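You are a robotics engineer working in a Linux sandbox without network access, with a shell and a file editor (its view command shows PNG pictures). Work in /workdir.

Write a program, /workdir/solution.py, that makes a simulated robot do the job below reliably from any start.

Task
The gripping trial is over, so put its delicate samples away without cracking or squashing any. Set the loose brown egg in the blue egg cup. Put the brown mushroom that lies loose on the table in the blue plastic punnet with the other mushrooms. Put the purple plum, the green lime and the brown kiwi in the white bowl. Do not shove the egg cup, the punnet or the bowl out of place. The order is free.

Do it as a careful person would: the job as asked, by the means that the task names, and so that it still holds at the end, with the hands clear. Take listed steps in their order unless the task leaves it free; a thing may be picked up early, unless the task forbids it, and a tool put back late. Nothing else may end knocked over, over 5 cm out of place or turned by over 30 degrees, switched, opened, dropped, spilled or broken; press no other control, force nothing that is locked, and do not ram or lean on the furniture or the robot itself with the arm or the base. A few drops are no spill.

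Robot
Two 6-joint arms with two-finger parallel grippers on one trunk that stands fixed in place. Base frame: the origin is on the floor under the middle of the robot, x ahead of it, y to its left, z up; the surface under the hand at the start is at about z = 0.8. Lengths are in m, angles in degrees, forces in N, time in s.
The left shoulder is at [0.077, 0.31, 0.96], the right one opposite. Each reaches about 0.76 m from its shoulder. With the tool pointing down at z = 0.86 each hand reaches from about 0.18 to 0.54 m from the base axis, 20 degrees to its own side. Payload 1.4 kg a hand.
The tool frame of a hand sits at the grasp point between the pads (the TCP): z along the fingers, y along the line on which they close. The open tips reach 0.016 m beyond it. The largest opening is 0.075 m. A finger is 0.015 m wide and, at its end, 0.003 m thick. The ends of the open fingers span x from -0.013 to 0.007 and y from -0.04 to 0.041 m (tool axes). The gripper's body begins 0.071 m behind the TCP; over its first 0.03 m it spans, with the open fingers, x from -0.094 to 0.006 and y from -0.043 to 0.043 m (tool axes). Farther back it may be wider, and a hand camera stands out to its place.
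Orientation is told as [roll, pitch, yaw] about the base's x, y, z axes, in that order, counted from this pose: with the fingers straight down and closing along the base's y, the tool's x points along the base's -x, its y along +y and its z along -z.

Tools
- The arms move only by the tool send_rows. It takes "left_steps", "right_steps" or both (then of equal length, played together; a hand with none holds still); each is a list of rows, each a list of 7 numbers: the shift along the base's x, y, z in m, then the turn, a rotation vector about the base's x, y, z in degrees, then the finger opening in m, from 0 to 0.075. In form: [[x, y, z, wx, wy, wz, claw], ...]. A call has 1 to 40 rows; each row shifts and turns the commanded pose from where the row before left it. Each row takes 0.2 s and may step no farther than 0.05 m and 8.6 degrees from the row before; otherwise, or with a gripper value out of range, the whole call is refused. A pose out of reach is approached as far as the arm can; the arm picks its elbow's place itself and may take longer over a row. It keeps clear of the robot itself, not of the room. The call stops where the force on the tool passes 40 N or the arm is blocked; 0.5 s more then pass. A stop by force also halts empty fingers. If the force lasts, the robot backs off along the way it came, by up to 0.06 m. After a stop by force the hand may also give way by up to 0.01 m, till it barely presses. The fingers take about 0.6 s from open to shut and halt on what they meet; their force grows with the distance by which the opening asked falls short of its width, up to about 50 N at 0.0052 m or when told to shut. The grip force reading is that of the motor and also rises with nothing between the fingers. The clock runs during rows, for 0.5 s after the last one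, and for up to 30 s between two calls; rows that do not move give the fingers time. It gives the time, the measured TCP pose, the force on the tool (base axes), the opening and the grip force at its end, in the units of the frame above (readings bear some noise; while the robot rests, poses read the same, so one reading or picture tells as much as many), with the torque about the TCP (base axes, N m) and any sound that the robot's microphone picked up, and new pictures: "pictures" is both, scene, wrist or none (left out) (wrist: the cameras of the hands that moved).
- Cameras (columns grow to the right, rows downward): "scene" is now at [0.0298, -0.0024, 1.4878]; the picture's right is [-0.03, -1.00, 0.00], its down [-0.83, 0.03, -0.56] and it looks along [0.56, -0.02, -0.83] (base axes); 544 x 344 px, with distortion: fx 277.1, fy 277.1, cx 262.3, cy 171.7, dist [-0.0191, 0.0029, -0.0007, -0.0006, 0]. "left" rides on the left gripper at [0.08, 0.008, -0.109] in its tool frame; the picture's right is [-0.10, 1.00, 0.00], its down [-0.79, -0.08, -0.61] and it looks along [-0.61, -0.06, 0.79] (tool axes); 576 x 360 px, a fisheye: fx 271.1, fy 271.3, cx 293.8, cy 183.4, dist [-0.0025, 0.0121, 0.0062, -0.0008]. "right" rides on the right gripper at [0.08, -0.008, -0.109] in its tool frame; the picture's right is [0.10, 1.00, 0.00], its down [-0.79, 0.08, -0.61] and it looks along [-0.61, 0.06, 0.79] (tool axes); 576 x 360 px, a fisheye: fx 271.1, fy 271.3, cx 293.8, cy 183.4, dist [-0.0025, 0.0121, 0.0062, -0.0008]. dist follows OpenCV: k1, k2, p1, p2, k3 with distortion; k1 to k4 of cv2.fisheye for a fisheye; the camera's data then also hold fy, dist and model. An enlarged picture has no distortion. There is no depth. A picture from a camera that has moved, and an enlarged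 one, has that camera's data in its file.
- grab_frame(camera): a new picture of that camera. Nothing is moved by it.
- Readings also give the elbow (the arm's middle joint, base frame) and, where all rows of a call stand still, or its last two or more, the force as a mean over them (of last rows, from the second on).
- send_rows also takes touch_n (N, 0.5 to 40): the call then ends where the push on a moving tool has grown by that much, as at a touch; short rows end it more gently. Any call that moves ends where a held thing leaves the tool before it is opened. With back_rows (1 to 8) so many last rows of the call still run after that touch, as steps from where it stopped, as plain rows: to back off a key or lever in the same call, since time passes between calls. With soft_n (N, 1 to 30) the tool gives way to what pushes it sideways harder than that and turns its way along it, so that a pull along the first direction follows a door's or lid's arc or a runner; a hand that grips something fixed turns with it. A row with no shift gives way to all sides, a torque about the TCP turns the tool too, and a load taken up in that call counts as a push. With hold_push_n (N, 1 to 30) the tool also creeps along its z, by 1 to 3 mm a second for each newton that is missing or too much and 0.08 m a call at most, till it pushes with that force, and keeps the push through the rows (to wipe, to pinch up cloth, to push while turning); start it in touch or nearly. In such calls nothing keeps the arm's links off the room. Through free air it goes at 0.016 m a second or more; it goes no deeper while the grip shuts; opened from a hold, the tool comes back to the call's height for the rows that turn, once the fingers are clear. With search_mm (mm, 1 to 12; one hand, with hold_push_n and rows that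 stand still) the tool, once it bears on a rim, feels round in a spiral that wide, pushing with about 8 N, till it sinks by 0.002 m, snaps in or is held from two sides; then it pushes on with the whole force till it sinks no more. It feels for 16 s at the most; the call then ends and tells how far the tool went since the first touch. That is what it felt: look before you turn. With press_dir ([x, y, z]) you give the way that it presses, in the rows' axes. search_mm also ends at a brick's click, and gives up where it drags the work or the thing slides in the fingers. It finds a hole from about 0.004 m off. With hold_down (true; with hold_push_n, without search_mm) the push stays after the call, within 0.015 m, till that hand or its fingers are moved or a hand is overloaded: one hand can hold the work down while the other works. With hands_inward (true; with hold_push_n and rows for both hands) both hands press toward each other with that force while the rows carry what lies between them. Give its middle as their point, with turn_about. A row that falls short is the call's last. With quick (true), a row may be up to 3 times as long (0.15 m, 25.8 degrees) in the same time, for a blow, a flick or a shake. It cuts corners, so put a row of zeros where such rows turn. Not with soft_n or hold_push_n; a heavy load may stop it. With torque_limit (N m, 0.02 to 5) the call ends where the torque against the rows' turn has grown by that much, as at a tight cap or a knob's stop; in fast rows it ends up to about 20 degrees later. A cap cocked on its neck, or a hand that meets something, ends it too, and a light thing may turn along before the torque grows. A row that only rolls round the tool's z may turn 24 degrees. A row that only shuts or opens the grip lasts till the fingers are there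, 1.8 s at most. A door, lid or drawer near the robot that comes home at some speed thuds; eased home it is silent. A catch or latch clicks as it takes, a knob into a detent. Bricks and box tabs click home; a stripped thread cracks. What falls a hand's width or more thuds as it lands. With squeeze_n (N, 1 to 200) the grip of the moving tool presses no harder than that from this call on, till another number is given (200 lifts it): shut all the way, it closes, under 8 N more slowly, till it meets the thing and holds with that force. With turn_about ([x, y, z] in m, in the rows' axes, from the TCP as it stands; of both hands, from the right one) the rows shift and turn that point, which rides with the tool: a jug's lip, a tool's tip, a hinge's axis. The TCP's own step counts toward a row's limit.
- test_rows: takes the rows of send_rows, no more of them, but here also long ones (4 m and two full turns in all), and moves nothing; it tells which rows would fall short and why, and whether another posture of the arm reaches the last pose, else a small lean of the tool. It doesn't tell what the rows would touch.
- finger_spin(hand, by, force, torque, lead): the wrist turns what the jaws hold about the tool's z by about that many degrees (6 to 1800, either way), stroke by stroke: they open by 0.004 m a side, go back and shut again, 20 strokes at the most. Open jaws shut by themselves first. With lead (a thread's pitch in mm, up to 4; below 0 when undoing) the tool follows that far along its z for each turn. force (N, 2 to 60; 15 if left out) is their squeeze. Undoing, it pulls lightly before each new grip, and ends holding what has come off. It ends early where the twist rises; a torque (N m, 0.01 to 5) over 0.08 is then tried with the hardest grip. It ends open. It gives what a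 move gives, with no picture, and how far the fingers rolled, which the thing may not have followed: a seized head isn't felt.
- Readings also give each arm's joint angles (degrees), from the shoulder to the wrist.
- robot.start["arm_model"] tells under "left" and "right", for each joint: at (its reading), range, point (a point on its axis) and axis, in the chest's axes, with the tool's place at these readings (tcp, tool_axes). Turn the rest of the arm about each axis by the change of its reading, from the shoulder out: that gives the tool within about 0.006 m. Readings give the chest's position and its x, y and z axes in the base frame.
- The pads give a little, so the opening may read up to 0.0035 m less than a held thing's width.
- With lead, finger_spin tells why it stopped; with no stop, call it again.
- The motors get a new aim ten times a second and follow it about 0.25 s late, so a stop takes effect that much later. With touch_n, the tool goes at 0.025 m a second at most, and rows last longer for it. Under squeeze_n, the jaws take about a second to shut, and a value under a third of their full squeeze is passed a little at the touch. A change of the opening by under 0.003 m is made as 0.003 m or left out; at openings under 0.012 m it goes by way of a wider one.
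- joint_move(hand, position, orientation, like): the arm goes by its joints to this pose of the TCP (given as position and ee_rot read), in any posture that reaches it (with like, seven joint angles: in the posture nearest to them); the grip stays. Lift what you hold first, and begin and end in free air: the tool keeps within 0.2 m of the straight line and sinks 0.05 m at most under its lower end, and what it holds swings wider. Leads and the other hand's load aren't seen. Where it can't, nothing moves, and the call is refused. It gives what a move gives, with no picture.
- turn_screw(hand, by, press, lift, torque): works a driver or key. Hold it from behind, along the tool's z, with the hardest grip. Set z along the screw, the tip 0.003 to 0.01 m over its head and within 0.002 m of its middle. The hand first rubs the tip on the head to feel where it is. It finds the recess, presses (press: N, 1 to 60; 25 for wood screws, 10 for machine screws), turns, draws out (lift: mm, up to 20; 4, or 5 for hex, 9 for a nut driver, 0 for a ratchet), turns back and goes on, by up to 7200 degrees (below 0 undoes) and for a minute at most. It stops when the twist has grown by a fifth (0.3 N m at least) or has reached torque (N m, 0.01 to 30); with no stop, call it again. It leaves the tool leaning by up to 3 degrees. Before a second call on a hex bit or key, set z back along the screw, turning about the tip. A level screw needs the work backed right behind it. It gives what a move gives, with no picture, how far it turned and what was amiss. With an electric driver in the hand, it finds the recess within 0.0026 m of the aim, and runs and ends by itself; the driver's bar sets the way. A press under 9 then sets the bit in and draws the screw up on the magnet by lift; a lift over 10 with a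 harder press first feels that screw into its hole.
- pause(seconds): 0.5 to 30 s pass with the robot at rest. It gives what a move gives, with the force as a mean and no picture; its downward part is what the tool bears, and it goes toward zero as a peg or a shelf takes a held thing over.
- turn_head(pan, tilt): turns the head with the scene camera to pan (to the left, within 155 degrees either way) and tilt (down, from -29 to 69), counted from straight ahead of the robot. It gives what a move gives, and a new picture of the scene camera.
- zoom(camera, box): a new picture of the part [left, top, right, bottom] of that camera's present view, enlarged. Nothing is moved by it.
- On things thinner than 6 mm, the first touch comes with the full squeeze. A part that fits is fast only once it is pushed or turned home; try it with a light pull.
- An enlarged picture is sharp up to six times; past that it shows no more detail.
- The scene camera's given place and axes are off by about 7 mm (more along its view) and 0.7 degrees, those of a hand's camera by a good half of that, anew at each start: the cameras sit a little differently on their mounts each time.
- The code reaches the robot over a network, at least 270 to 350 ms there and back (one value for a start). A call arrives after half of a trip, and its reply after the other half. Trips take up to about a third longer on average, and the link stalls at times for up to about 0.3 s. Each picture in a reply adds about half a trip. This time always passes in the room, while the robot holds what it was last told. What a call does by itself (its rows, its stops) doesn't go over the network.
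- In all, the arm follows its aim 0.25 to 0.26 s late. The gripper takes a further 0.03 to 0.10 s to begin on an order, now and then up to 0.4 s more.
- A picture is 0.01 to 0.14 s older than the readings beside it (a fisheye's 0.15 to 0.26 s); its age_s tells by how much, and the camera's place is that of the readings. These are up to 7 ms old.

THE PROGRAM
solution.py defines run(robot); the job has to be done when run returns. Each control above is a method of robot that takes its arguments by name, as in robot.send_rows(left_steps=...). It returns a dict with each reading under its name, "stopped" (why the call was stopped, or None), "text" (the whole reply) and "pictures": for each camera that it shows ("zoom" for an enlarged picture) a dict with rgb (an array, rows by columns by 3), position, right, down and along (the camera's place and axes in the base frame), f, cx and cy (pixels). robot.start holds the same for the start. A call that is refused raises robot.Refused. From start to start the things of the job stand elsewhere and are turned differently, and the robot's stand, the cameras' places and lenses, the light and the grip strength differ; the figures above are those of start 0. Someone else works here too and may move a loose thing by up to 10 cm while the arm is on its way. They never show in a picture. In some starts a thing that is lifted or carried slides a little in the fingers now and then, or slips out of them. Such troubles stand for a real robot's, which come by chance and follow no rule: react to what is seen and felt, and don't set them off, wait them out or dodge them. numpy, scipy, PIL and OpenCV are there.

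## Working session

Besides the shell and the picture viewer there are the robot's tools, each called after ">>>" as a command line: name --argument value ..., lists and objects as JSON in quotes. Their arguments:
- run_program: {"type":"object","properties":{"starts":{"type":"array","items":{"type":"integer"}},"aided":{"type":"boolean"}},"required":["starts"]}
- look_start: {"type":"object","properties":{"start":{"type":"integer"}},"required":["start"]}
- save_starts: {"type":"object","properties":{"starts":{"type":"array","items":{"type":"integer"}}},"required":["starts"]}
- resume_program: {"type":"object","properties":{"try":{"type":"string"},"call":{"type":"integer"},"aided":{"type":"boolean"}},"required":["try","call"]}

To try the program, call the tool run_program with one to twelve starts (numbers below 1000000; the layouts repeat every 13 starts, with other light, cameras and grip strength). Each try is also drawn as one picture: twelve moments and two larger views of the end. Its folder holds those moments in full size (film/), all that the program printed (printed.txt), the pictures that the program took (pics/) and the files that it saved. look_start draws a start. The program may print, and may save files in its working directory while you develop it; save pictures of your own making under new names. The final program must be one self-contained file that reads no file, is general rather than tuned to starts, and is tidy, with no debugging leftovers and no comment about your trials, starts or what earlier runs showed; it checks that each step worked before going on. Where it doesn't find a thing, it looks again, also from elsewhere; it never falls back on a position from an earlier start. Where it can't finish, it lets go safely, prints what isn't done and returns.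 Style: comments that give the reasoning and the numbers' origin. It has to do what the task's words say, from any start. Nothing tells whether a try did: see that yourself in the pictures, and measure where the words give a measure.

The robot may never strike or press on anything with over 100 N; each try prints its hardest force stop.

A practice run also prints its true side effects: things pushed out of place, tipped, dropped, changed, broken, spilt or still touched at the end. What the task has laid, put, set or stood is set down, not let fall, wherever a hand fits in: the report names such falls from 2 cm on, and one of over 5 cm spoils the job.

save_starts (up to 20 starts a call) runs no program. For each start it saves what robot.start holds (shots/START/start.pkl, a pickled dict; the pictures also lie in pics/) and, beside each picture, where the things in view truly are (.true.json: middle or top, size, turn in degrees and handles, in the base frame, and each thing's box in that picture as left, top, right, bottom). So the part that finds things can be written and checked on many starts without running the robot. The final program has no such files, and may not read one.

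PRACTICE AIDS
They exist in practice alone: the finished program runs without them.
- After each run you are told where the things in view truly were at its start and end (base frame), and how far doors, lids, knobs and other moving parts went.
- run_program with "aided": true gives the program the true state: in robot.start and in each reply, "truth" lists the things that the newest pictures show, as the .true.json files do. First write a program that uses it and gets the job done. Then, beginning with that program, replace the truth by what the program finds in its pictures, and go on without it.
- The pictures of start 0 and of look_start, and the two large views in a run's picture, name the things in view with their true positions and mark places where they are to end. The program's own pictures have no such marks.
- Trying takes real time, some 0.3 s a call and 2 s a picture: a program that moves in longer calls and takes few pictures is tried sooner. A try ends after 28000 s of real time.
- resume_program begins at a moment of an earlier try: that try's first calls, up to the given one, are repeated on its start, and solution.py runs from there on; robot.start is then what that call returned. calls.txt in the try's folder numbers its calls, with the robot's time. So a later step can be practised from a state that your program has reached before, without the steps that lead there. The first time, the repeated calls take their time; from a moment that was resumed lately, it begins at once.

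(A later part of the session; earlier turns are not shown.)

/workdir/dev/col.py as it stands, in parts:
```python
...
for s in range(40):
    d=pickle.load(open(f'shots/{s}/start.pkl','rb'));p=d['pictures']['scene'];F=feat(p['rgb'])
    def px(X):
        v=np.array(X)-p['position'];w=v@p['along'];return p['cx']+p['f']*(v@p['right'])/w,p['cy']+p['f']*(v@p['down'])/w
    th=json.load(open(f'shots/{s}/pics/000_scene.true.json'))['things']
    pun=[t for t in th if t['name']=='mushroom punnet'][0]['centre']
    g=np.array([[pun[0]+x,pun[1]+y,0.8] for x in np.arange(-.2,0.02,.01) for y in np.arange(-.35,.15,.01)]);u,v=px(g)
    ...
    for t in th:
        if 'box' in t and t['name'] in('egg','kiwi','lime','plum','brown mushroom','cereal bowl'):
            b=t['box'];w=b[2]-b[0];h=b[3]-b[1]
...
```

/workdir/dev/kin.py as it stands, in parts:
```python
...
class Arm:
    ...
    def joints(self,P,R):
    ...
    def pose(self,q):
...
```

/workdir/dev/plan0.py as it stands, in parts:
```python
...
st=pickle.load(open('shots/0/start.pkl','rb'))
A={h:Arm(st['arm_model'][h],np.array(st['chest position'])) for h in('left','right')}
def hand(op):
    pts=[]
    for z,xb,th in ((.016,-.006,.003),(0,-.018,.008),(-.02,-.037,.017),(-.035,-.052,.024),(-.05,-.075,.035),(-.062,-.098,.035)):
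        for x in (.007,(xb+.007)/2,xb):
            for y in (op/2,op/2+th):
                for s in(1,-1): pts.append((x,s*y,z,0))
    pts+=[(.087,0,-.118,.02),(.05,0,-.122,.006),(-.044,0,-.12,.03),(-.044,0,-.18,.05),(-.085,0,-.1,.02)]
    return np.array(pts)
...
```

View /workdir/dev/m1.png

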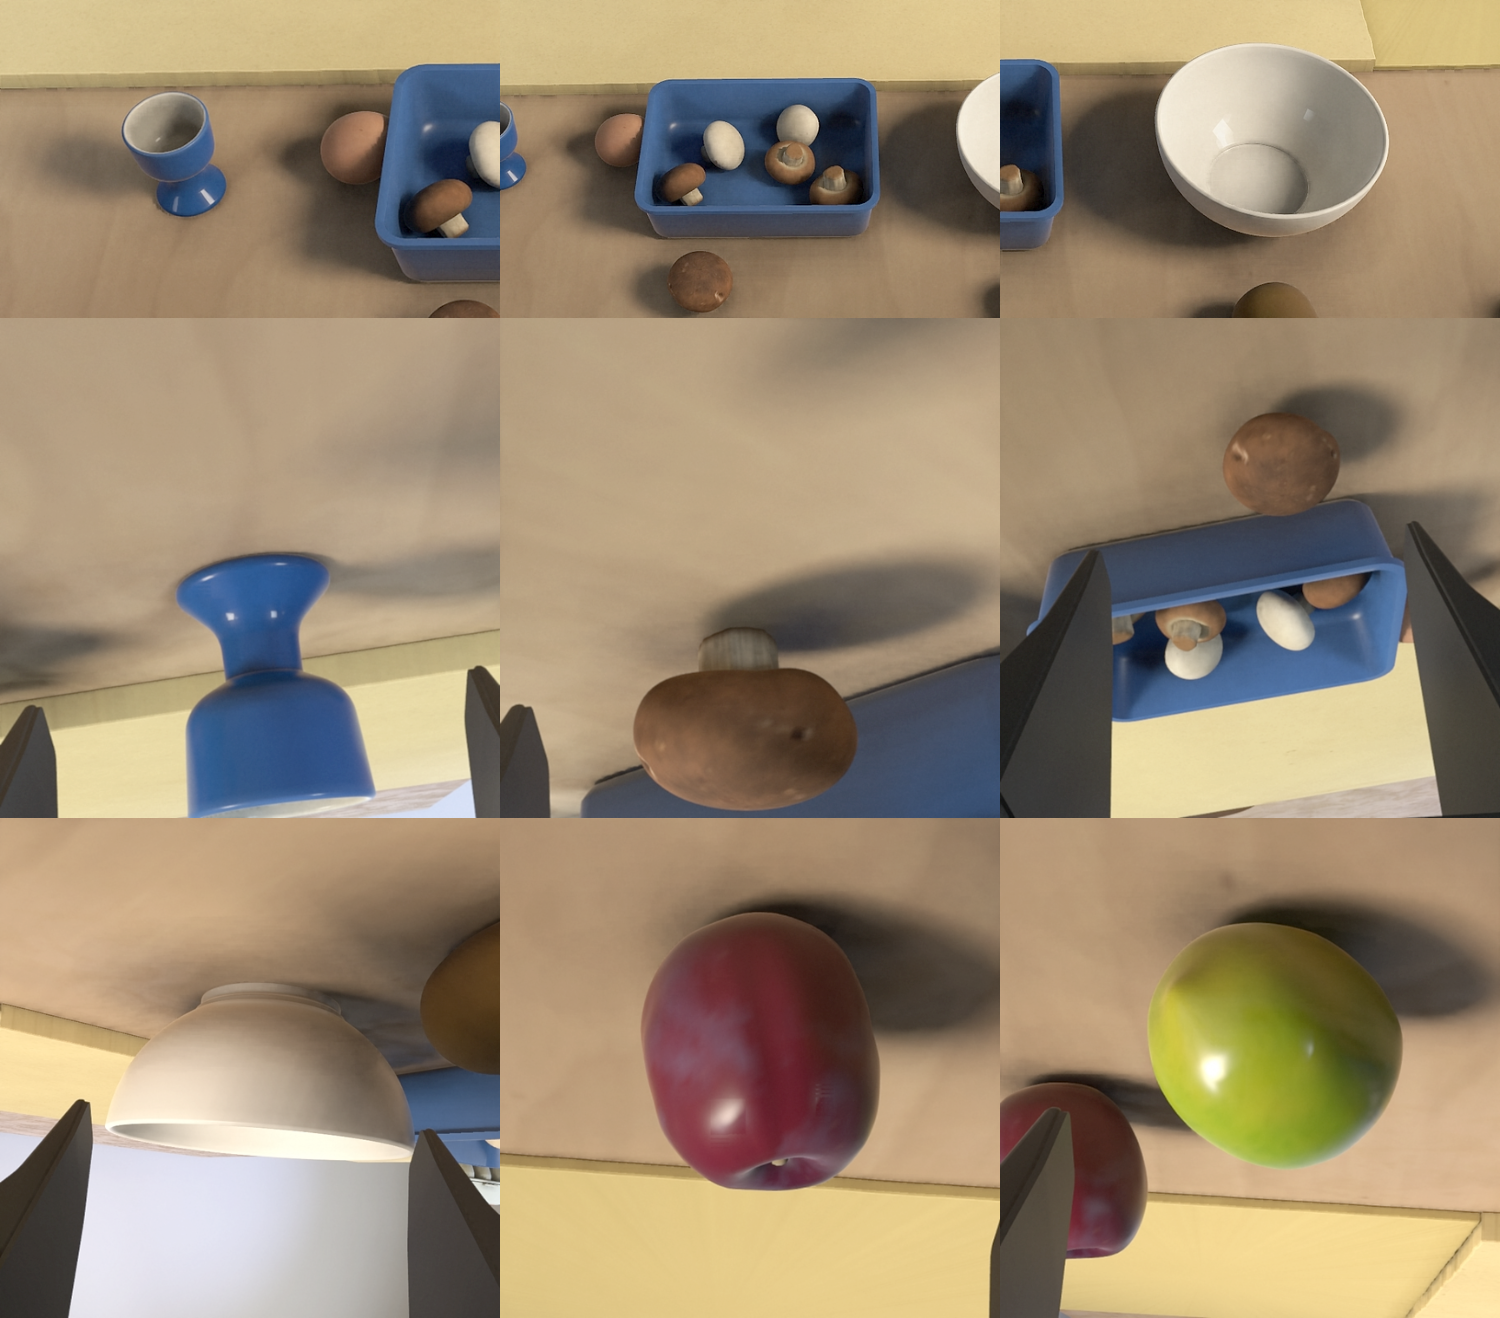

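```bash
cd /workdir; mkdir -p src; cat > src/a_base.py <<'E'
"""Put the egg in its cup, the loose mushroom in the punnet and the three fruits in the bowl.

The scene camera finds everything by colour, and known shapes are fitted to the outlines.  Grasps and
set-down poses are chosen on a height map of the table.  The hand camera measures each thing and each
vessel again from close by, because the scene camera is only good to about a centimetre and things may
be moved.  The arms cannot feel forces as small as those that shove a bowl, so all is done by sight.
"""
from dataclasses import dataclass, field, replace

import cv2
import numpy as np
from scipy import ndimage
from scipy.optimize import least_squares, linear_sum_assignment
from scipy.spatial.transform import Rotation

TABLE = 0.8                       # height of the table top, from the task
UP = np.array([0.0, 0.0, 1.0])
DOWN = np.diag([-1.0, 1.0, -1.0])  # the tool's axes (columns) at roll = pitch = yaw = 0
OPEN = 0.075                      # the largest opening

EGG, MUSHROOM, PLUM, LIME, KIWI = "egg", "mushroom", "plum", "lime", "kiwi"
CUP, PUNNET, BOWL = "egg cup", "punnet", "bowl"
FILLING = "mushroom in the punnet"
HOME = {KIWI: BOWL, LIME: BOWL, PLUM: BOWL, MUSHROOM: PUNNET, EGG: CUP}


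def unit(v):
    v = np.asarray(v, float)
    return v / np.linalg.norm(v, axis=-1, keepdims=True)


def turn(vector):
    """Rotation matrix of a rotation vector in radians."""
    return cv2.Rodrigues(np.asarray(vector, float))[0]


def angle_between(a, b):
    """Degrees between two rotation matrices."""
    return np.degrees(Rotation.from_matrix(a @ b.T).magnitude())


# ---------------------------------------------------------------------------------------------------
# Shapes: clouds of surface points.  All sizes (m) are measured on the things themselves.
# ---------------------------------------------------------------------------------------------------

def ovoid(radii, step, power=2.0, taper=0.0):
    """A rounded body about its middle; power > 2 makes it barrel-like, taper thins its +x end."""
    count = int(4 * np.pi * np.mean(radii) ** 2 / step ** 2)
    x = np.linspace(-1, 1, count)
    around = np.arange(count) * np.pi * (3 - np.sqrt(5))
    ring = np.sqrt(1 - x ** 2)
    p = np.stack([x, ring * np.cos(around), ring * np.sin(around)], 1)
    p /= ((np.abs(x) ** power + ring ** power) ** (1 / power))[:, None]
    p[:, 1:] *= 1 - taper * p[:, :1]
    return p * radii


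def resample(line, step):
    """Points about `step` apart along a polyline, its corners included."""
    line = np.asarray(line, float)
    parts = [np.linspace(a, b, max(1, int(np.ceil(np.linalg.norm(b - a) / step))), endpoint=False)
             for a, b in zip(line, line[1:])]
    return np.vstack(parts + [line[-1:]])


def lathe(profile, step, core=(0.0, 0.0)):
    """A profile of (radius, height) swept round a point, or round a rectangle of half sides `core`."""
    rings = []
    for radius, height in resample(profile, step):
        around = np.linspace(0, 2 * np.pi, 4 * int(2 + 1.6 * radius / step) + 1) + 1e-6
        way = np.stack([np.cos(around), np.sin(around)], 1)
        ring = resample(radius * way + np.sign(way) * core, step)
        rings.append(np.column_stack([ring, np.full(len(ring), height)]))
    return np.vstack(rings)


def mushroom_shape(step):
    stem = lathe([(0.0, -0.026), (0.009, -0.026), (0.009, -0.010)], step)
    return np.vstack([ovoid(RADII[MUSHROOM], step), stem])


# Half sizes along a thing's own x (its long axis), y and z.  A mushroom's origin is its cap's middle.
RADII = {EGG: (0.0285, 0.0215, 0.0215), MUSHROOM: (0.0243, 0.0243, 0.0125), PLUM: (0.0235, 0.0220, 0.0270),
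         LIME: (0.0290, 0.0245, 0.0235), KIWI: (0.0325, 0.0260, 0.0235), FILLING: (0.021, 0.021, 0.019)}
# Height of a thing's origin over the table when it rests there; a vessel's origin is under its foot.
REST = {EGG: 0.0200, MUSHROOM: 0.0260, PLUM: 0.0270, LIME: 0.0235, KIWI: 0.0235, FILLING: 0.021,
        CUP: 0.0, PUNNET: 0.0, BOWL: 0.0}
PUNNET_CORE = (0.050, 0.075)
# Vessels as (radius, height), up the outside to the rim and down the inside.
PROFILE = {
    CUP: [(0.0205, 0.0), (0.021, 0.003), (0.0105, 0.016), (0.0105, 0.025), (0.018, 0.029), (0.0228, 0.036),
          (0.025, 0.061), (0.0238, 0.062), (0.0225, 0.061), (0.020, 0.040), (0.010, 0.034), (0.0, 0.034)],
    BOWL: [(0.033, 0.0), (0.033, 0.006), (0.047, 0.014), (0.060, 0.029), (0.070, 0.049), (0.0748, 0.066),
           (0.073, 0.068), (0.071, 0.066), (0.066, 0.049), (0.056, 0.031), (0.044, 0.018), (0.030, 0.011),
           (0.0, 0.011)],
    PUNNET: [(0.005, 0.0), (0.011, 0.046), (0.015, 0.046), (0.015, 0.050), (0.009, 0.050), (0.003, 0.003)],
}
SHAPES = {
    EGG: lambda step: ovoid(RADII[EGG], step, taper=0.11),
    MUSHROOM: mushroom_shape,
    PLUM: lambda step: ovoid(RADII[PLUM], step),
    LIME: lambda step: ovoid(RADII[LIME], step),
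    KIWI: lambda step: ovoid(RADII[KIWI], step, power=2.4),
    FILLING: lambda step: ovoid(RADII[FILLING], step),
    CUP: lambda step: lathe(PROFILE[CUP], step),
    BOWL: lambda step: lathe(PROFILE[BOWL], step),
    PUNNET: lambda step: lathe(PROFILE[PUNNET], step, PUNNET_CORE),
}
DENSE = {name: shape(0.002) for name, shape in SHAPES.items()}    # for the height map
SPARSE = {name: shape(0.005) for name, shape in SHAPES.items()}   # for outlines and set-down heights
# What shows in a thing's own colour: not the mushroom's white stem.
COLOURED = {**SPARSE, MUSHROOM: ovoid(RADII[MUSHROOM], 0.004), EGG: SHAPES[EGG](0.004),
            BOWL: SHAPES[BOWL](0.009), PUNNET: SHAPES[PUNNET](0.011)}


@dataclass
class Thing:
    name: str
    position: np.ndarray
    axes: np.ndarray = field(default_factory=lambda: np.eye(3))
    outlines: tuple = ()   # the latest sightings of it at this place, newest first

    def points(self, clouds):
        return self.position + clouds[self.name] @ self.axes.T

    def moved(self, position, axes):
        """The thing as seen from a frame in which its present frame has this pose."""
        return Thing(self.name, position + axes @ self.position, axes @ self.axes)


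# A finger is a wedge.  Rows: z in the tool frame, x of its back edge, its thickness outwards.
FINGER = np.array([(0.016, -0.006, 0.003), (0.0, -0.018, 0.008), (-0.020, -0.037, 0.016),
                   (-0.035, -0.052, 0.024), (-0.050, -0.075, 0.035), (-0.064, -0.098, 0.035)])
FINGER_FRONT = 0.007   # x of the straight edge, on the camera's side


def finger_edges(opening, side, step):
    """A finger's four long edges: front inner, front outer, back inner, back outer."""
    z, back, thick = resample(FINGER, step).T
    front, inner = np.full_like(z, FINGER_FRONT), np.full_like(z, opening / 2)
    return [np.stack([x, side * y, z], 1) for x in (front, back) for y in (inner, inner + thick)]


def hand_shape(opening):
    """Surface points of the hand in the tool frame: fingers, camera on its stalk, body and wrist."""
    parts = []
    for side in (1, -1):
        edges = finger_edges(opening, side, 0.008)
        parts += edges + [(edges[1] + edges[3]) / 2]
    for middle, radii, step in (((0.087, 0, -0.118), (0.019, 0.026, 0.019), 0.014),
                                ((-0.044, 0, -0.080), (0.058, 0.050, 0.016), 0.028),
                                ((-0.044, 0, -0.180), (0.060, 0.060, 0.060), 0.040)):
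        parts.append(middle + ovoid(radii, step))
    parts.append(resample([(-0.01, 0, -0.118), (0.07, 0, -0.118)], 0.012))
    return np.vstack(parts)

E
cat > src/b_see.py <<'E'

# ---------------------------------------------------------------------------------------------------
# Seeing
# ---------------------------------------------------------------------------------------------------

# Colours are told as logarithms (brightness, red/green, green/blue) less those of the table's wood.
# That takes out the light and the camera's cast, and leaves a shadow with nearly the wood's own hue.
WOOD = np.array([4.5, 0.20, 0.28])   # a first guess, which each picture improves
TINT = {EGG: (0.20, 0.16, 0.03), MUSHROOM: (-0.45, 0.18, 0.09), KIWI: (-0.55, 0.13, 0.38),
        LIME: (-0.30, -0.28, 0.80), PLUM: (-0.55, 0.42, -0.39)}
TINT_SPREAD = {EGG: (0.22, 0.05, 0.05), MUSHROOM: (0.25, 0.05, 0.06), KIWI: (0.40, 0.05, 0.10),
               LIME: (0.45, 0.12, 0.30), PLUM: (0.40, 0.14, 0.12)}


@dataclass
class Outline:
    """Rays that graze a thing.  `tcp` is the tool's place if the camera rides on a hand."""
    origin: np.ndarray
    rays: np.ndarray
    tcp: np.ndarray | None


def disc(radius):
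    size = 2 * max(1, round(radius)) + 1
    return cv2.getStructuringElement(cv2.MORPH_ELLIPSE, (size, size))


def grown(mask, radius):
    return cv2.distanceTransform((~mask).astype(np.uint8), cv2.DIST_L2, 5) <= radius


def depth_inside(mask):
    return cv2.distanceTransform(np.pad(mask, 1).astype(np.uint8), cv2.DIST_L2, 5)[1:-1, 1:-1]


def patches(mask):
    """The connected parts of a mask, largest first."""
    labels, count = ndimage.label(mask)
    sizes = np.bincount(labels.ravel())[1:]
    return [labels == i + 1 for i in np.argsort(-sizes)[:8] if sizes[i] >= 12] if count else []


class Picture:
    """A picture with its camera's geometry and its colours relative to the wood."""

    def __init__(self, data, wood=WOOD, shift=0.0, tool=None):
        self.origin = np.array(data["position"]) + shift
        self.axes = np.array([data["right"], data["down"], data["along"]])
        self.f, self.centre = data["f"], np.array([data["cx"], data["cy"]])
        self.fisheye = data.get("model") == "fisheye"
        dist = list(data.get("dist", [0, 0]))
        # Radial distortion as a polynomial; the tangential part stays under half a pixel.
        self.bend = (dist[:4] if self.fisheye else dist[:2])[::-1] + [1.0]
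        self.size = data["rgb"].shape[:2]
        self.tcp = None if tool is None else tool[0]
        # Blurring tames the grain; adding 6 keeps the grain of black parts from looking like colour.
        logs = np.log(cv2.GaussianBlur(data["rgb"].astype(np.float32), (0, 0), 0.6 + self.f / 1500) + 6)
        colour = np.dstack([logs.mean(2), logs[..., 0] - logs[..., 1], logs[..., 1] - logs[..., 2]])
        self.wood = self.wood_colour(colour, wood)
        self.light, self.red, self.yellow = np.moveaxis(colour - self.wood, 2, 0)
        self.hand = np.zeros(self.size, bool) if tool is None else self.hand_mask(*tool)

    def pixels(self, points):
        c = (np.asarray(points) - self.origin) @ self.axes.T
        off = np.hypot(c[..., 0], c[..., 1]) + 1e-9
        r = np.arctan2(off, c[..., 2]) if self.fisheye else off / np.maximum(c[..., 2], 0.2 * off)
        r = r * np.polyval(self.bend, np.minimum(r, 1.5) ** 2)
        return self.centre + self.f * c[..., :2] * (r / off)[..., None]

    def rays(self, pixels):
        p = (np.asarray(pixels, float) - self.centre) / self.f
        bent = np.linalg.norm(p, axis=-1, keepdims=True) + 1e-9
        r = bent
        for _ in range(5):
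            r = bent / np.polyval(self.bend, r ** 2)
        theta = r if self.fisheye else np.arctan(r)
        return np.concatenate([p / bent * np.sin(theta), np.cos(theta)], -1) @ self.axes

    def on_level(self, pixels, height):
        """Where the pixels' rays meet a level plane (far away for rays that do not descend)."""
        rays = self.rays(pixels)
        return self.origin + rays * (height - self.origin[2]) / np.minimum(rays[..., 2:], -0.02)

    def scale(self, point):
        """Pixels per metre at a point."""
        way = np.asarray(point) - self.origin
        return self.f / (np.linalg.norm(way) if self.fisheye else max(way @ self.axes[2], 0.03))

    def wood_colour(self, colour, guess):
        """The commonest hue near the guess among the pixels that look at the table in front of the robot."""
        v, u = np.mgrid[0:self.size[0]:4, 0:self.size[1]:4]
        spot = self.on_level(np.stack([u, v], -1), TABLE)
        sample = colour[v, u][(spot[..., 0] > 0.25) & (spot[..., 0] < 0.8) & (np.abs(spot[..., 1]) < 0.6)]
        wood = guess
        for window in (0.12, 0.08, 0.05):
            near = sample[(np.abs(sample[:, 1:] - wood[1:]) < window).all(1)]
            if len(near) < 0.04 * u.size:
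                return guess
            wood = np.median(near[near[:, 0] >= np.percentile(near[:, 0], 30)], 0)
        return wood

    def cover(self, points):
        """Mask of the convex body with these surface points."""
        mask = np.zeros(self.size, np.uint8)
        corners = cv2.convexHull(np.clip(self.pixels(points), -3000, 3000).round().astype(np.int32))
        return cv2.fillConvexPoly(mask, corners, 1).astype(bool)

    def hand_mask(self, position, axes, opening):
        parts = [np.vstack(finger_edges(opening, side, 0.005))[:, :] for side in (1, -1)]
        parts.append(np.array([(x, y, -0.062) for x in (FINGER_FRONT, -0.098) for y in np.linspace(-0.07, 0.07, 9)]))
        return np.any([self.cover(position + part @ axes.T) for part in parts], 0)

    def blue(self):
        # Blue plastic lies near (-0.75, -0.75); the bluest wall or floor stays above a sum of -0.75.
        return (self.red + self.yellow < -0.8) & (self.yellow < -0.4) & ~self.hand

    def white(self):
        # The bowl lies near (-0.15, -0.17) and is bright; shadows that come near that hue are dark.
        return (self.red < -0.06) & (self.yellow < -0.06) & (self.light > -0.15) & ~self.blue() & ~self.hand

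    def produce(self):
        # Egg, mushroom, kiwi and plum are redder than wood by 0.13 or more: the edge is at half that.
        # The lime is greener than the yellow mat behind the things, and less bright.
        green = (self.yellow - 2 * self.red - 0.5 * np.maximum(self.light, 0) > 0.55) & (self.yellow > 0.05)
        brown = self.red + 0.12 * np.abs(self.yellow) * (self.red > 0.02) > 0.08
        return (brown | green) & ~self.hand

    def lumps(self, mask, height, least=0.011):
        """Split a mask into round lumps, also where they touch: a list of (mask, middle, radius in m).

        Each lump grows from the deepest point that is left; its middle is placed on the given level.
        """
        mask = cv2.morphologyEx(mask.astype(np.uint8), cv2.MORPH_OPEN, disc(1))
        mask = ndimage.binary_fill_holes(cv2.morphologyEx(mask, cv2.MORPH_CLOSE, disc(self.f / 300)))
        labels, _ = ndimage.label(mask)
        left = depth_inside(mask)
        v, u = np.indices(self.size)
        seeds = []
        for _ in range(25):
            row, column = np.unravel_index(left.argmax(), self.size)
            radius = float(left[row, column])
            if radius < 3:
                break
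            label, apart = labels[row, column], np.hypot(u - column, v - row)
            left[(apart < 1.2 * radius + 0.6 * left) & (labels == label)] = 0
            middle = self.on_level((column, row), height)
            if radius / self.scale(middle) >= least:
                seeds.append((label, apart - radius, middle, radius))
        if not seeds:
            return []
        gaps = np.array([np.where((labels == label) & (gap < 0.8 * radius), gap, np.inf)
                         for label, gap, _, radius in seeds])
        return [(np.isfinite(gap) & (gap == gaps.min(0)), middle, radius / self.scale(middle))
                for gap, (_, _, middle, radius) in zip(gaps, seeds)]

    def tint_misfit(self, mask, name):
        """How unlike the named thing's colour a lump is, in squared standard deviations."""
        tint = np.array([np.median(channel[mask]) for channel in (self.light, self.red, self.yellow)])
        return float((((tint - TINT[name]) / TINT_SPREAD[name]) ** 2).sum())

    def outline(self, mask, hidden=False):
        """The mask's true edge: not where the hand, the frame or something hidden cuts it, nor its dents."""
        contours, _ = cv2.findContours(mask.astype(np.uint8), cv2.RETR_EXTERNAL, cv2.CHAIN_APPROX_NONE)
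        if not contours:
            return None
        edge = np.vstack(contours)[:, 0]
        rays = self.rays(edge)
        convex = beyond_hull(rays, rays) > -2.0 / self.f
        cut = grown(np.pad((self.hand | hidden)[1:-1, 1:-1], 1, constant_values=True), 2 + self.f / 110)
        rays = rays[convex & ~cut[edge[:, 1], edge[:, 0]]]
        if len(rays) < 12:
            return None
        return Outline(self.origin, rays[np.linspace(0, len(rays) - 1, 60).astype(int)], self.tcp)


def beyond_hull(rays, body):
    """Angle by which each ray passes outside (+) or inside (-) the cone round the directions `body`."""
    middle = unit(body.mean(0))
    across = unit(np.cross(middle, np.eye(3)[np.abs(middle).argmin()]))
    flat = body @ np.stack([across, np.cross(middle, across)], 1) / np.maximum(body @ middle, 1e-3)[:, None]
    corners = body[cv2.convexHull(flat.astype(np.float32), returnPoints=False)[:, 0]]
    sides = np.cross(np.roll(corners, -1, 0), corners)
    return (rays @ sides.T / (np.linalg.norm(sides, axis=1) + 1e-15)).max(1)


def fit(guess, outlines, position_spread, turn_spread):
    """Move and turn a thing until its shape fills the newest outline; older ones only tell how it is turned.

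    The spreads say how far the guess may be off along and about the base's axes (m, radians).
    Returns the thing and the median miss of the newest outline (m).
    """
    cloud = COLOURED[guess.name]
    newest = outlines[0]
    # Further unknowns: the edge may be found a little outside or inside; a hand is turned by some degrees
    # against its readings, about the TCP; and an older view may be offset.
    swell = 0.0007 if guess.name in (KIWI, LIME, PLUM, MUSHROOM) else 0.0003
    spreads = np.concatenate([position_spread, turn_spread, [swell], [0.0 if newest.tcp is None else 0.05] * 3,
                              [0.015] * (3 * len(outlines) - 3)])
    free = spreads > 0

    def unpack(x):
        full = np.zeros(len(spreads))
        full[free] = x * spreads[free]
        return full

    def misses(x):
        full = unpack(x)
        middle = guess.position + full[:3]
        points = middle + cloud @ (turn(full[3:6]) @ guess.axes).T
        found = []
        for i, outline in enumerate(outlines):
            origin, rays = outline.origin, outline.rays
            if i > 0:
                origin = origin + full[7 + 3 * i:10 + 3 * i]
            elif outline.tcp is not None:
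                error = turn(full[7:10])
                origin, rays = outline.tcp + error @ (origin - outline.tcp), rays @ error.T
            found.append(beyond_hull(rays, points - origin) * np.linalg.norm(middle - origin) - full[6])
        return np.concatenate(found)

    def residuals(x, tolerance):
        # Cauchy's loss lets stray parts of an edge go; neighbouring rays share errors, hence the 0.6.
        miss = misses(x) / tolerance
        return np.concatenate([0.6 * np.sign(miss) * np.sqrt(np.log1p(miss ** 2)) * (tolerance / 0.0008) ** 0.5, x])

    x = np.zeros(free.sum())
    for tolerance in (0.005, 0.0008):
        result = least_squares(residuals, x, args=(tolerance,), max_nfev=25, ftol=1e-3, xtol=1e-3)
        x = result.x
    full = unpack(x)
    thing = Thing(guess.name, guess.position + full[:3], turn(full[3:6]) @ guess.axes, tuple(outlines))
    return thing, float(np.median(np.abs(misses(x)[:len(newest.rays)]))), result.cost

E
cat > dev/lib.py <<'E'
import glob,pickle,json,sys,time
src=''.join(open(f).read() for f in sorted(glob.glob('/workdir/src/[a-y]_*.py')))
open('/workdir/dev/sol.py','w').write(src)
sys.path.insert(0,'/workdir/dev')
from sol import *
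np.set_printoptions(precision=1,suppress=True,linewidth=170)
def tool_of(r,h): return np.array(r[h+'_position']),Rotation.from_euler('xyz',r[h+'_ee_rot'],degrees=True).as_matrix()@DOWN,r[h+'_opening']
def draw(im,pic,pts,col,hull=True):
    px=pic.pixels(pts)
    if hull: cv2.polylines(im,[cv2.convexHull((px*8).round().astype('i4'))],True,col,1,cv2.LINE_AA,3)
    else:
        for p in px: cv2.circle(im,tuple(int(v) for v in p.round()),1,col,-1)
def sheet(ims,cols,w,path='/workdir/dev/m1.png'):
    ims=[cv2.resize(i,(w,int(w*i.shape[0]/i.shape[1])),interpolation=cv2.INTER_AREA) for i in ims]
    rows=[]
    for i in range(0,len(ims),cols):
        r=ims[i:i+cols];h=max(a.shape[0] for a in r)
        r=[np.pad(a,((0,h-a.shape[0]),(0,0),(0,0))) for a in r]+[np.zeros((h,w,3),'u1')]*(cols-len(r));rows.append(np.hstack(r))
    cv2.imwrite(path,np.vstack(rows))
E
cat > dev/t.py <<'E'
from lib import *
ims=[]
for s,h in ((0,'left'),(4,'right')):
    r=pickle.load(open(f'/workdir/shots/{s}/start.pkl','rb'));d=r['pictures'][h];P,R,o=tool_of(r,h)
    pic=Picture(d,tool=(P,R,o));im=(255*(d['rgb'][...,::-1]/255.)**.6).astype('u1').copy()
    for sd in(1,-1):
        for e,c in zip(finger_edges(o,sd,0.004),((0,0,255),(0,255,0),(255,0,0),(0,255,255))): draw(im,pic,P+e@R.T,c,False)
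    ims.append(im[100:,90:490])
log=pickle.load(open('/workdir/runs/007_start11/log.pkl','rb'))
z=[(c,X,r['pictures']['zoom']) for c,X,r in log if X is not None]
full={i:r for i,(c,X,r) in enumerate(log)}
sheet(ims,2,750)
ims=[]
for i,name in ((0,CUP),(1,PUNNET),(2,BOWL),(3,CUP),(4,MUSHROOM),(6,BOWL)):
    c,X,d=z[i];pic=Picture(d)
    X={0:(0.6,0.29),}.get(i,X)
    if c!='scene': pic.tcp=pic.origin+pic.axes[2]*0.135
    im=d['rgb'][...,::-1].copy()
    g=Thing(name,np.array([*X[:2],TABLE+REST[name]]))
    m={CUP:pic.blue(),PUNNET:pic.blue(),BOWL:pic.white(),MUSHROOM:pic.produce()}[name]&grown(pic.cover(g.points(SPARSE)),pic.scale(g.position)*0.018)
    o=pic.outline(patches(m)[0]);t0=time.time()
    t,miss,cost=fit(g,[o],[.02,.02,.001 if c=='scene' else .004],[0,0,.3 if name==PUNNET else 0])
    print(name,c,(t.position-g.position)*1000,round(miss*1000,2),round(time.time()-t0,2),pic.wood*100)
    draw(im,pic,t.points(COLOURED),(0,0,255));draw(im,pic,o.origin+o.rays,(0,255,0),False)
    if name!=MUSHROOM and name!=PUNNET:
        side=unit(np.cross(t.position-pic.origin,UP))
        for sg in(1,-1): draw(im,pic,np.array([t.position+sg*side*r+UP*h for r,h in resample(PROFILE[name],.002)]),(0,255,255),False)
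    ims.append(im)
sheet(ims,3,500,'/workdir/dev/m2.png')
cv2.imwrite('/workdir/dev/m1.png',np.vstack([cv2.imread('/workdir/dev/m1.png'),cv2.imread('/workdir/dev/m2.png')]))
E
cd dev; python3 t.py
```

```text
egg cup scene [-6.4 -7.8 -0.1] 0.31 0.01 [475.   22.4  30.4]
punnet scene [ -1.2 -11.5   0.1] 0.95 0.02 [469.6  23.   31.5]
bowl scene [ 0.1 -8.8  0.3] 0.39 0.01 [478.7  22.3  31.9]
egg cup left [37.8  1.   7.8] 0.23 0.02 [494.1  16.6  24.5]
mushroom left [ 14.5 -19.3   8.1] 0.94 0.03 [497.   16.6  27.3]
bowl right [-15.9 -12.6   5.8] 0.31 0.02 [498.4  22.5  30.8]
```

View /workdir/dev/m1.png

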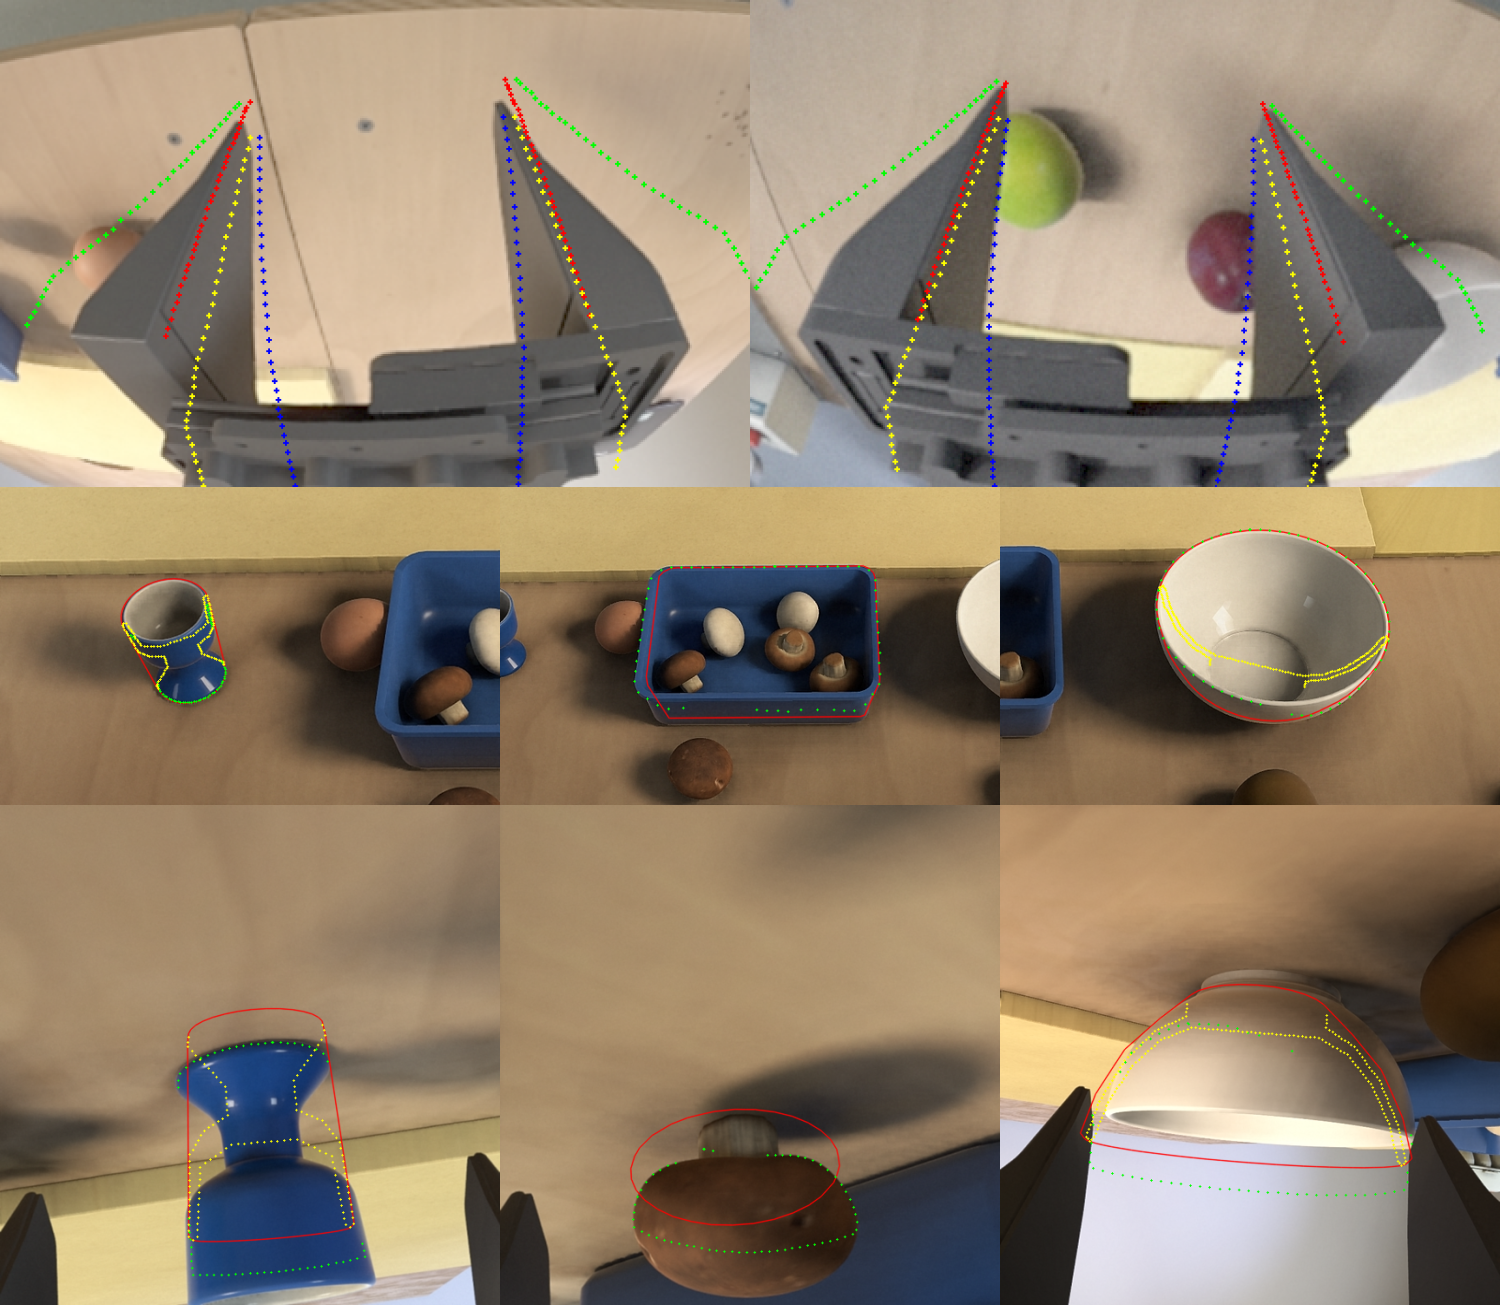

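```bash
cd /workdir/dev; cat > t.py <<'E'
from lib import *
log=pickle.load(open('/workdir/runs/007_start11/log.pkl','rb'))
W={CUP:(0.6,0.29),PUNNET:(0.588,0.069),BOWL:(0.578,-0.16),MUSHROOM:(0.474,0.111),PLUM:(0.561,-0.411),LIME:(0.456,-0.344),KIWI:(0.448,-0.156),EGG:(0.613,0.182)}
ims=[]
for c,X,r in log:
    if X is None:
        d=r['pictures'][c];pic=Picture(d);im=d['rgb'][...,::-1].copy();print(np.array(d['position'])*100,np.degrees(np.arcsin(d['along'][2])),r['taken'])
        for n,xy in W.items():
            t=Thing(n,np.array([*xy,TABLE+REST[n]]))
            if unit(t.position-pic.origin)@pic.axes[2]>0.5: draw(im,pic,t.points(COLOURED),(0,0,255))
        ims.append(im)
sheet(ims,3,500)
E
python3 t.py
```

```text
[37.9 29.8 88.7] -1.833778000046647 
[30.5 24.5 88.9] -6.869018013395631 
[ 28.   9. 100.] -27.167928387259366 
[ 33.7 -34.4  89.4] -1.936966278285849 
[ 36.1 -42.8  93.3] -16.690398138683896 
[ 24.9 -33.7  90.5] -11.958315359488545 
```

View /workdir/dev/m1.png

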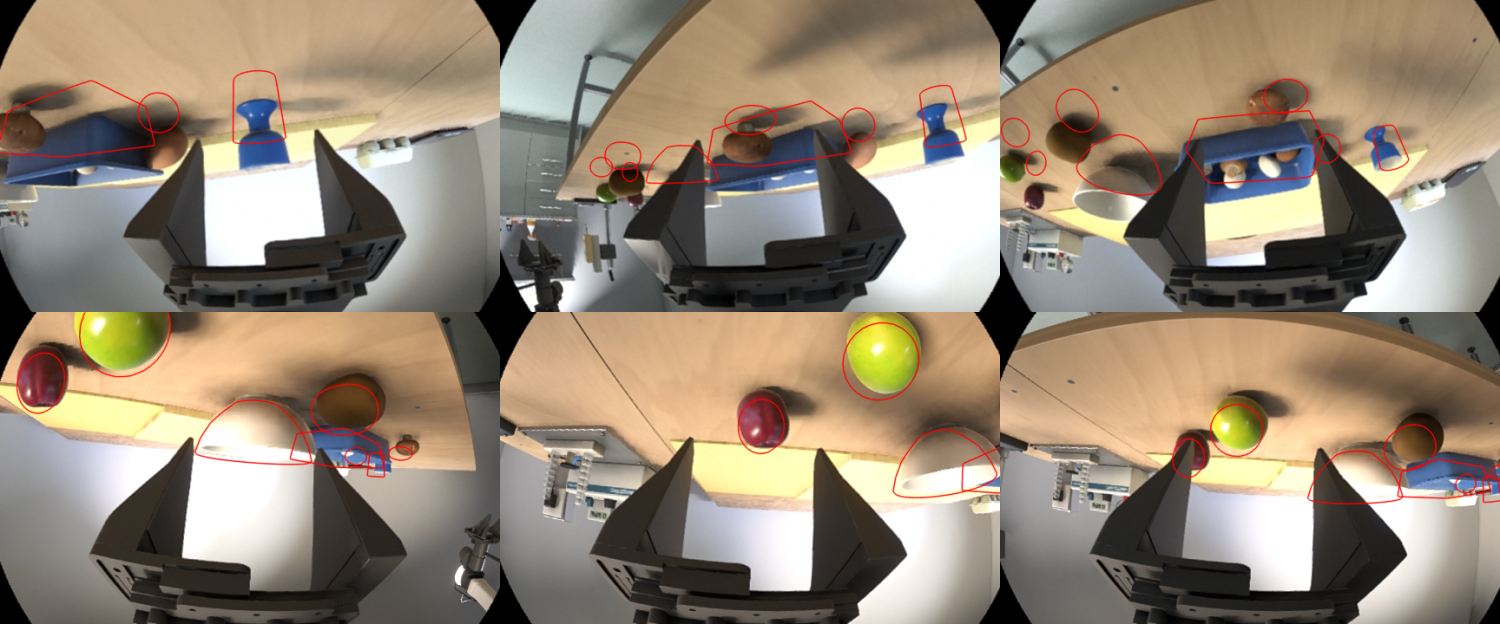

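```bash
cd /workdir/dev
cat > pnp.py <<'E'
from lib import *
from kin import Arm as KArm
NM={'egg':EGG,'egg cup':CUP,'brown mushroom':MUSHROOM,'mushroom punnet':PUNNET,'plum':PLUM,'cereal bowl':BOWL,'lime':LIME,'kiwi':KIWI}
def truth_things(th):
    W={}
    for t in th:
        if t['name'] in NM:
            n=NM[t['name']];p=np.array(t['centre'])
            if n in(CUP,PUNNET,BOWL): p[2]=TABLE
            if n==MUSHROOM and t['tilt']<20: p[2]+=0.007
            W[n]=Thing(n,p)
    return W
def pose_error(d,tool,W,show=None):
    pic=Picture(d,tool=tool);obs=[]
    L=pic.lumps(pic.produce(),0.823,0.008)
    for n in HOME:
        if n not in W: continue
        t=W[n];best=None
        for m,mid,rad in L:
            ang=np.degrees(np.arccos(unit(mid-pic.origin)@unit(t.position-pic.origin)))
            c=pic.tint_misfit(m,n)/2+(ang/5)**2+(np.log(rad/np.linalg.norm(mid-pic.origin)*np.linalg.norm(t.position-pic.origin)/0.023)/0.15)**2
            if c<14 and (best is None or c<best[0]): best=(c,m)
        if best:
            o=pic.outline(best[1])
            if o is not None: obs.append((t,o,best[1]))
    B=patches(ndimage.binary_fill_holes(pic.blue()))
    for n in (CUP,PUNNET):
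        if n not in W: continue
        t=W[n];cv=pic.cover(t.points(COLOURED))
        if unit(t.position-pic.origin)@pic.axes[2]<0.6: continue
        for m in B:
            if 0.4<m.sum()/max(cv.sum(),1)<1.4 and (grown(cv,25)&m).sum()>0.6*m.sum():
                o=pic.outline(m)
                if o is not None: obs.append((t,o,m))
    if len(obs)<3: return None
    P=tool[0]
    def res(x,tol):
        E=turn(x[3:6]);org=P+x[:3]+E@(pic.origin-P);out=[x[:3]/0.02,x[3:6]/0.15]
        for i,(t,o,m) in enumerate(obs):
            pts=t.position+COLOURED[t.name]@turn([0,0,x[6+2*i]*(t.name in HOME)]).T
            e=(beyond_hull(o.rays@E.T,pts-org)*np.linalg.norm(t.position-org)-x[7+2*i])/tol
            out+=[0.5*np.sign(e)*np.sqrt(np.log1p(e**2))*(tol/.001)**.5,[x[7+2*i]/0.001,x[6+2*i]/10]]
        return np.concatenate(out)
    x=np.zeros(6+2*len(obs));x[6::2]=0.3
    for tol in(0.02,0.004,0.001):
        r=least_squares(res,x,args=(tol,),x_scale=[.01]*3+[.05]*3+[1,.001]*len(obs),max_nfev=40);x=r.x
        if tol==0.004:
            for i in range(len(obs)):
                c=[]
                for a in np.arange(8)*np.pi/4:
                    y=x.copy();y[6+2*i]=a;c.append((res(y,.002)**2).sum())
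                x[6+2*i]=np.argmin(c)*np.pi/4
    C=np.linalg.inv(r.jac.T@r.jac)
    return x[:6],np.sqrt(np.diag(C))[:6],len(obs),r.cost/len(obs),C[:6,:6]
def report(tag,r,h,d,W,arm):
    tool=tool_of(r,h);e=pose_error(d,tool,W)
    if e is None: return
    x,s,n,c,C=e;q=arm.joints(*tool[:2])
    P2=tool[0]+x[:3];R2=turn(x[3:])@tool[1]
    print(tag,h[0],'q',q.round(0),'dP',x[:3]*1000,'dR',np.degrees(x[3:]),'dq',arm.joints(P2,R2)-q,'sd',round(s[:3].max()*1000,1),round(np.degrees(s[3:].max()),1),n,round(c,1))
    return q,x,C
if __name__=='__main__':
    st=pickle.load(open('/workdir/shots/0/start.pkl','rb'));A={h:KArm(st['arm_model'][h],np.array(st['chest position'])) for h in('left','right')}
    log=pickle.load(open('/workdir/runs/002_start0/log.pkl','rb'));W=truth_things(log[2][2]['truth']+log[1][2]['truth'])
    for i,(k,a,r) in enumerate(log):
        if k=='grab': report('s0',log[i-1][2],'left',r['pictures']['left'],W,A['left'])
    for s in (0,11):
        log=pickle.load(open(f'/workdir/runs/005_start{s}/log.pkl','rb'))
        for k,r in log:
            W=truth_things(r['truth'])
            report(f's{s}',r,'right',r['pictures']['right'],W,A['right'])
E
python3 pnp.py
```

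```text
s0 l q [ 0. 24. 75. 81. -0.  1.] dP [-5.9  3.6  4.4] dR [-0.6 -3.2  2.3] dq [ 1.1 -4.6  4.9 -3.5 -0.7 -1.2] sd 1.4 0.4 4 3.6
s0 l q [-8. 19. 95. 47.  2. -7.] dP [-10.7  -0.9   3.9] dR [-0.6 -4.7  2.3] dq [-0.5 -6.5  8.4 -6.6  1.1 -2.6] sd 1.7 0.8 3 9.4
s0 l q [-13.  21.  93.  37.   2.  -3.] dP [-6.6  5.4  2.8] dR [-2.5 -3.6  1.4] dq [ 1.1 -4.9  7.4 -6.5 -1.2 -1.2] sd 1.1 0.6 3 9.2
s0 r q [18. 21. 94. 55. -5. 30.] dP [ 6.7 -1.3  0.1] dR [-0.8 -0.6 -2.7] dq [-0.1  0.9 -1.3  0.3 -1.3  2.3] sd 1.0 0.5 3 4.6
s0 r q [ 18.  24. 100.  47.  -5.  30.] dP [ 6.4 -0.3 -0.3] dR [-0.8 -0.9 -2.4] dq [ 0.1  0.7 -1.  -0.1 -1.4  2.3] sd 1.2 0.6 3 4.2
s0 r q [ 18.  26. 102.  43.  -5.  30.] dP [ 6.4 -1.  -1.6] dR [-0.8 -1.3 -2.5] dq [ 0.   0.4 -0.3 -0.9 -1.6  2.3] sd 1.1 0.5 3 3.4
s0 r q [ 18.  27. 105.  39.  -5.  30.] dP [ 6.8 -1.1 -1.2] dR [-0.8 -1.1 -2.5] dq [-0.   0.6 -0.7 -0.5 -1.5  2.2] sd 1.0 0.5 3 3.0
s0 r q [ 18.  28. 105.  38.  -5.  30.] dP [ 7.  -0.5 -3.1] dR [-0.8 -1.1 -2.4] dq [ 0.   0.9 -0.7 -0.8 -1.5  2.2] sd 1.0 0.5 3 3.0
s0 r q [ 18.  28. 105.  38.  -4.  30.] dP [ 7.3 -0.7 -3.7] dR [-0.8 -1.2 -2.5] dq [ 0.   1.  -0.6 -1.  -1.5  2.3] sd 1.0 0.5 3 3.7
s0 r q [18. 22. 90. 61. -5. 30.] dP [ 9.6 -1.8 -6.9] dR [-0.6  0.5 -2.7] dq [-0.6  2.7 -2.2  0.3 -0.7  2. ] sd 0.6 0.2 3 5.0
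s0 r q [ 0. 24. 86. 69. -0.  0.] dP [ 9.1  2.4 -8. ] dR [-0.9 -1.4 -2.3] dq [ 0.5  1.   0.2 -2.5 -0.9  2.8] sd 0.8 0.2 3 4.3
s0 r q [ 0. 29. 80. 52. -0.  0.] dP [ 5.4  0.6 -1.4] dR [ 0.2  2.7 -2.7] dq [ 0.1  4.1 -6.3  4.9 -0.7  2.7] sd 0.8 0.3 4 4.8
s0 r q [34. 45. 58. 48.  1. -0.] dP [ 3.2  5.2 -4.2] dR [ 0.4 -0.  -6. ] dq [ 0.7  1.5 -1.7  0.  -2.9  6. ] sd 2.1 0.5 3 8.9
s0 r q [ 16.  41.  70.  82. -25. -61.] dP [-2.   4.  -5.6] dR [ 0.2 -1.7 -2.1] dq [ 0.4 -0.2  1.3 -1.7  0.3  2.7] sd 2.0 0.5 3 3.9
s0 r q [-0. 24. 86. 69.  0. -0.] dP [ 8.3  2.6 -6.2] dR [-1.1 -1.5 -2.4] dq [ 0.6  0.7  0.2 -2.3 -1.1  2.9] sd 0.8 0.2 3 4.7
s11 r q [19. 33. 77. 62. -6. 38.] dP [ 7.9 -1.2 -0.6] dR [ 0.4 -0.6 -1.7] dq [-0.6  1.  -1.4 -0.1  0.1  1.1] sd 0.6 0.4 4 4.9
s11 r q [19. 34. 84. 54. -6. 38.] dP [ 5.8 -1.5 -0.4] dR [ 0.4 -0.8 -1.3] dq [-0.5  0.3 -0.4 -0.7 -0.   0.8] sd 1.1 0.8 3 4.8
s11 r q [19. 36. 86. 50. -6. 38.] dP [ 6.8 -1.7 -2.7] dR [ 0.1 -1.3 -1.7] dq [-0.4  0.3  0.2 -1.6 -0.5  1.2] sd 1.1 0.7 3 3.9
s11 r q [19. 38. 88. 46. -6. 38.] dP [ 5.2 -1.9 -1.6] dR [ 0.3 -0.9 -1.5] dq [-0.5  0.2  0.1 -1.1 -0.1  1. ] sd 1.0 0.7 3 4.2
s11 r q [19. 38. 90. 45. -6. 38.] dP [ 4.5 -1.  -1.6] dR [ 0.4 -0.7 -1.5] dq [-0.4  0.2  0.1 -1.   0.   1.1] sd 1.0 0.6 3 3.9
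s11 r q [19. 38. 90. 45. -6. 38.] dP [ 4.7 -2.  -2.2] dR [ 0.3 -1.2 -1.3] dq [-0.4 -0.1  0.7 -1.7 -0.3  0.9] sd 0.8 0.6 3 3.7
s11 r q [19. 34. 71. 68. -6. 38.] dP [ 7.2 -0.9 -4.4] dR [ 0.  -1.6 -1.9] dq [-0.3 -0.   1.  -2.4 -0.7  1.5] sd 0.6 0.2 5 6.9
s11 r q [ 0. 26. 85. 69. -0.  0.] dP [ 3.6  0.3 -3. ] dR [-0.6 -1.  -2.5] dq [ 0.  -0.   0.6 -1.5 -0.6  2.5] sd 3.5 0.4 3 7.1
s11 r q [ 0. 28. 81. 51. -0.  0.] dP [ 6.3 -0.7 -1.6] dR [ 0.  -1.1 -1.5] dq [-0.1  0.5 -0.2 -1.3 -0.5  1.4] sd 0.7 0.3 4 3.7
s11 r q [  6.  26.  85.  68. -29.  86.] dP [ 3.1 -6.4  3.4] dR [ 0.8 -1.7 -1.5] dq [-1.2 -1.   0.6 -1.2  0.6  0.3] sd 1.9 0.4 3 4.5
s11 r q [ 0. 25. 86. 69. -0.  0.] dP [ 2.3  0.2 -2.4] dR [-0.6 -1.  -2.3] dq [ 0.  -0.4  1.  -1.6 -0.7  2.3] sd 3.5 0.4 3 7.2
```

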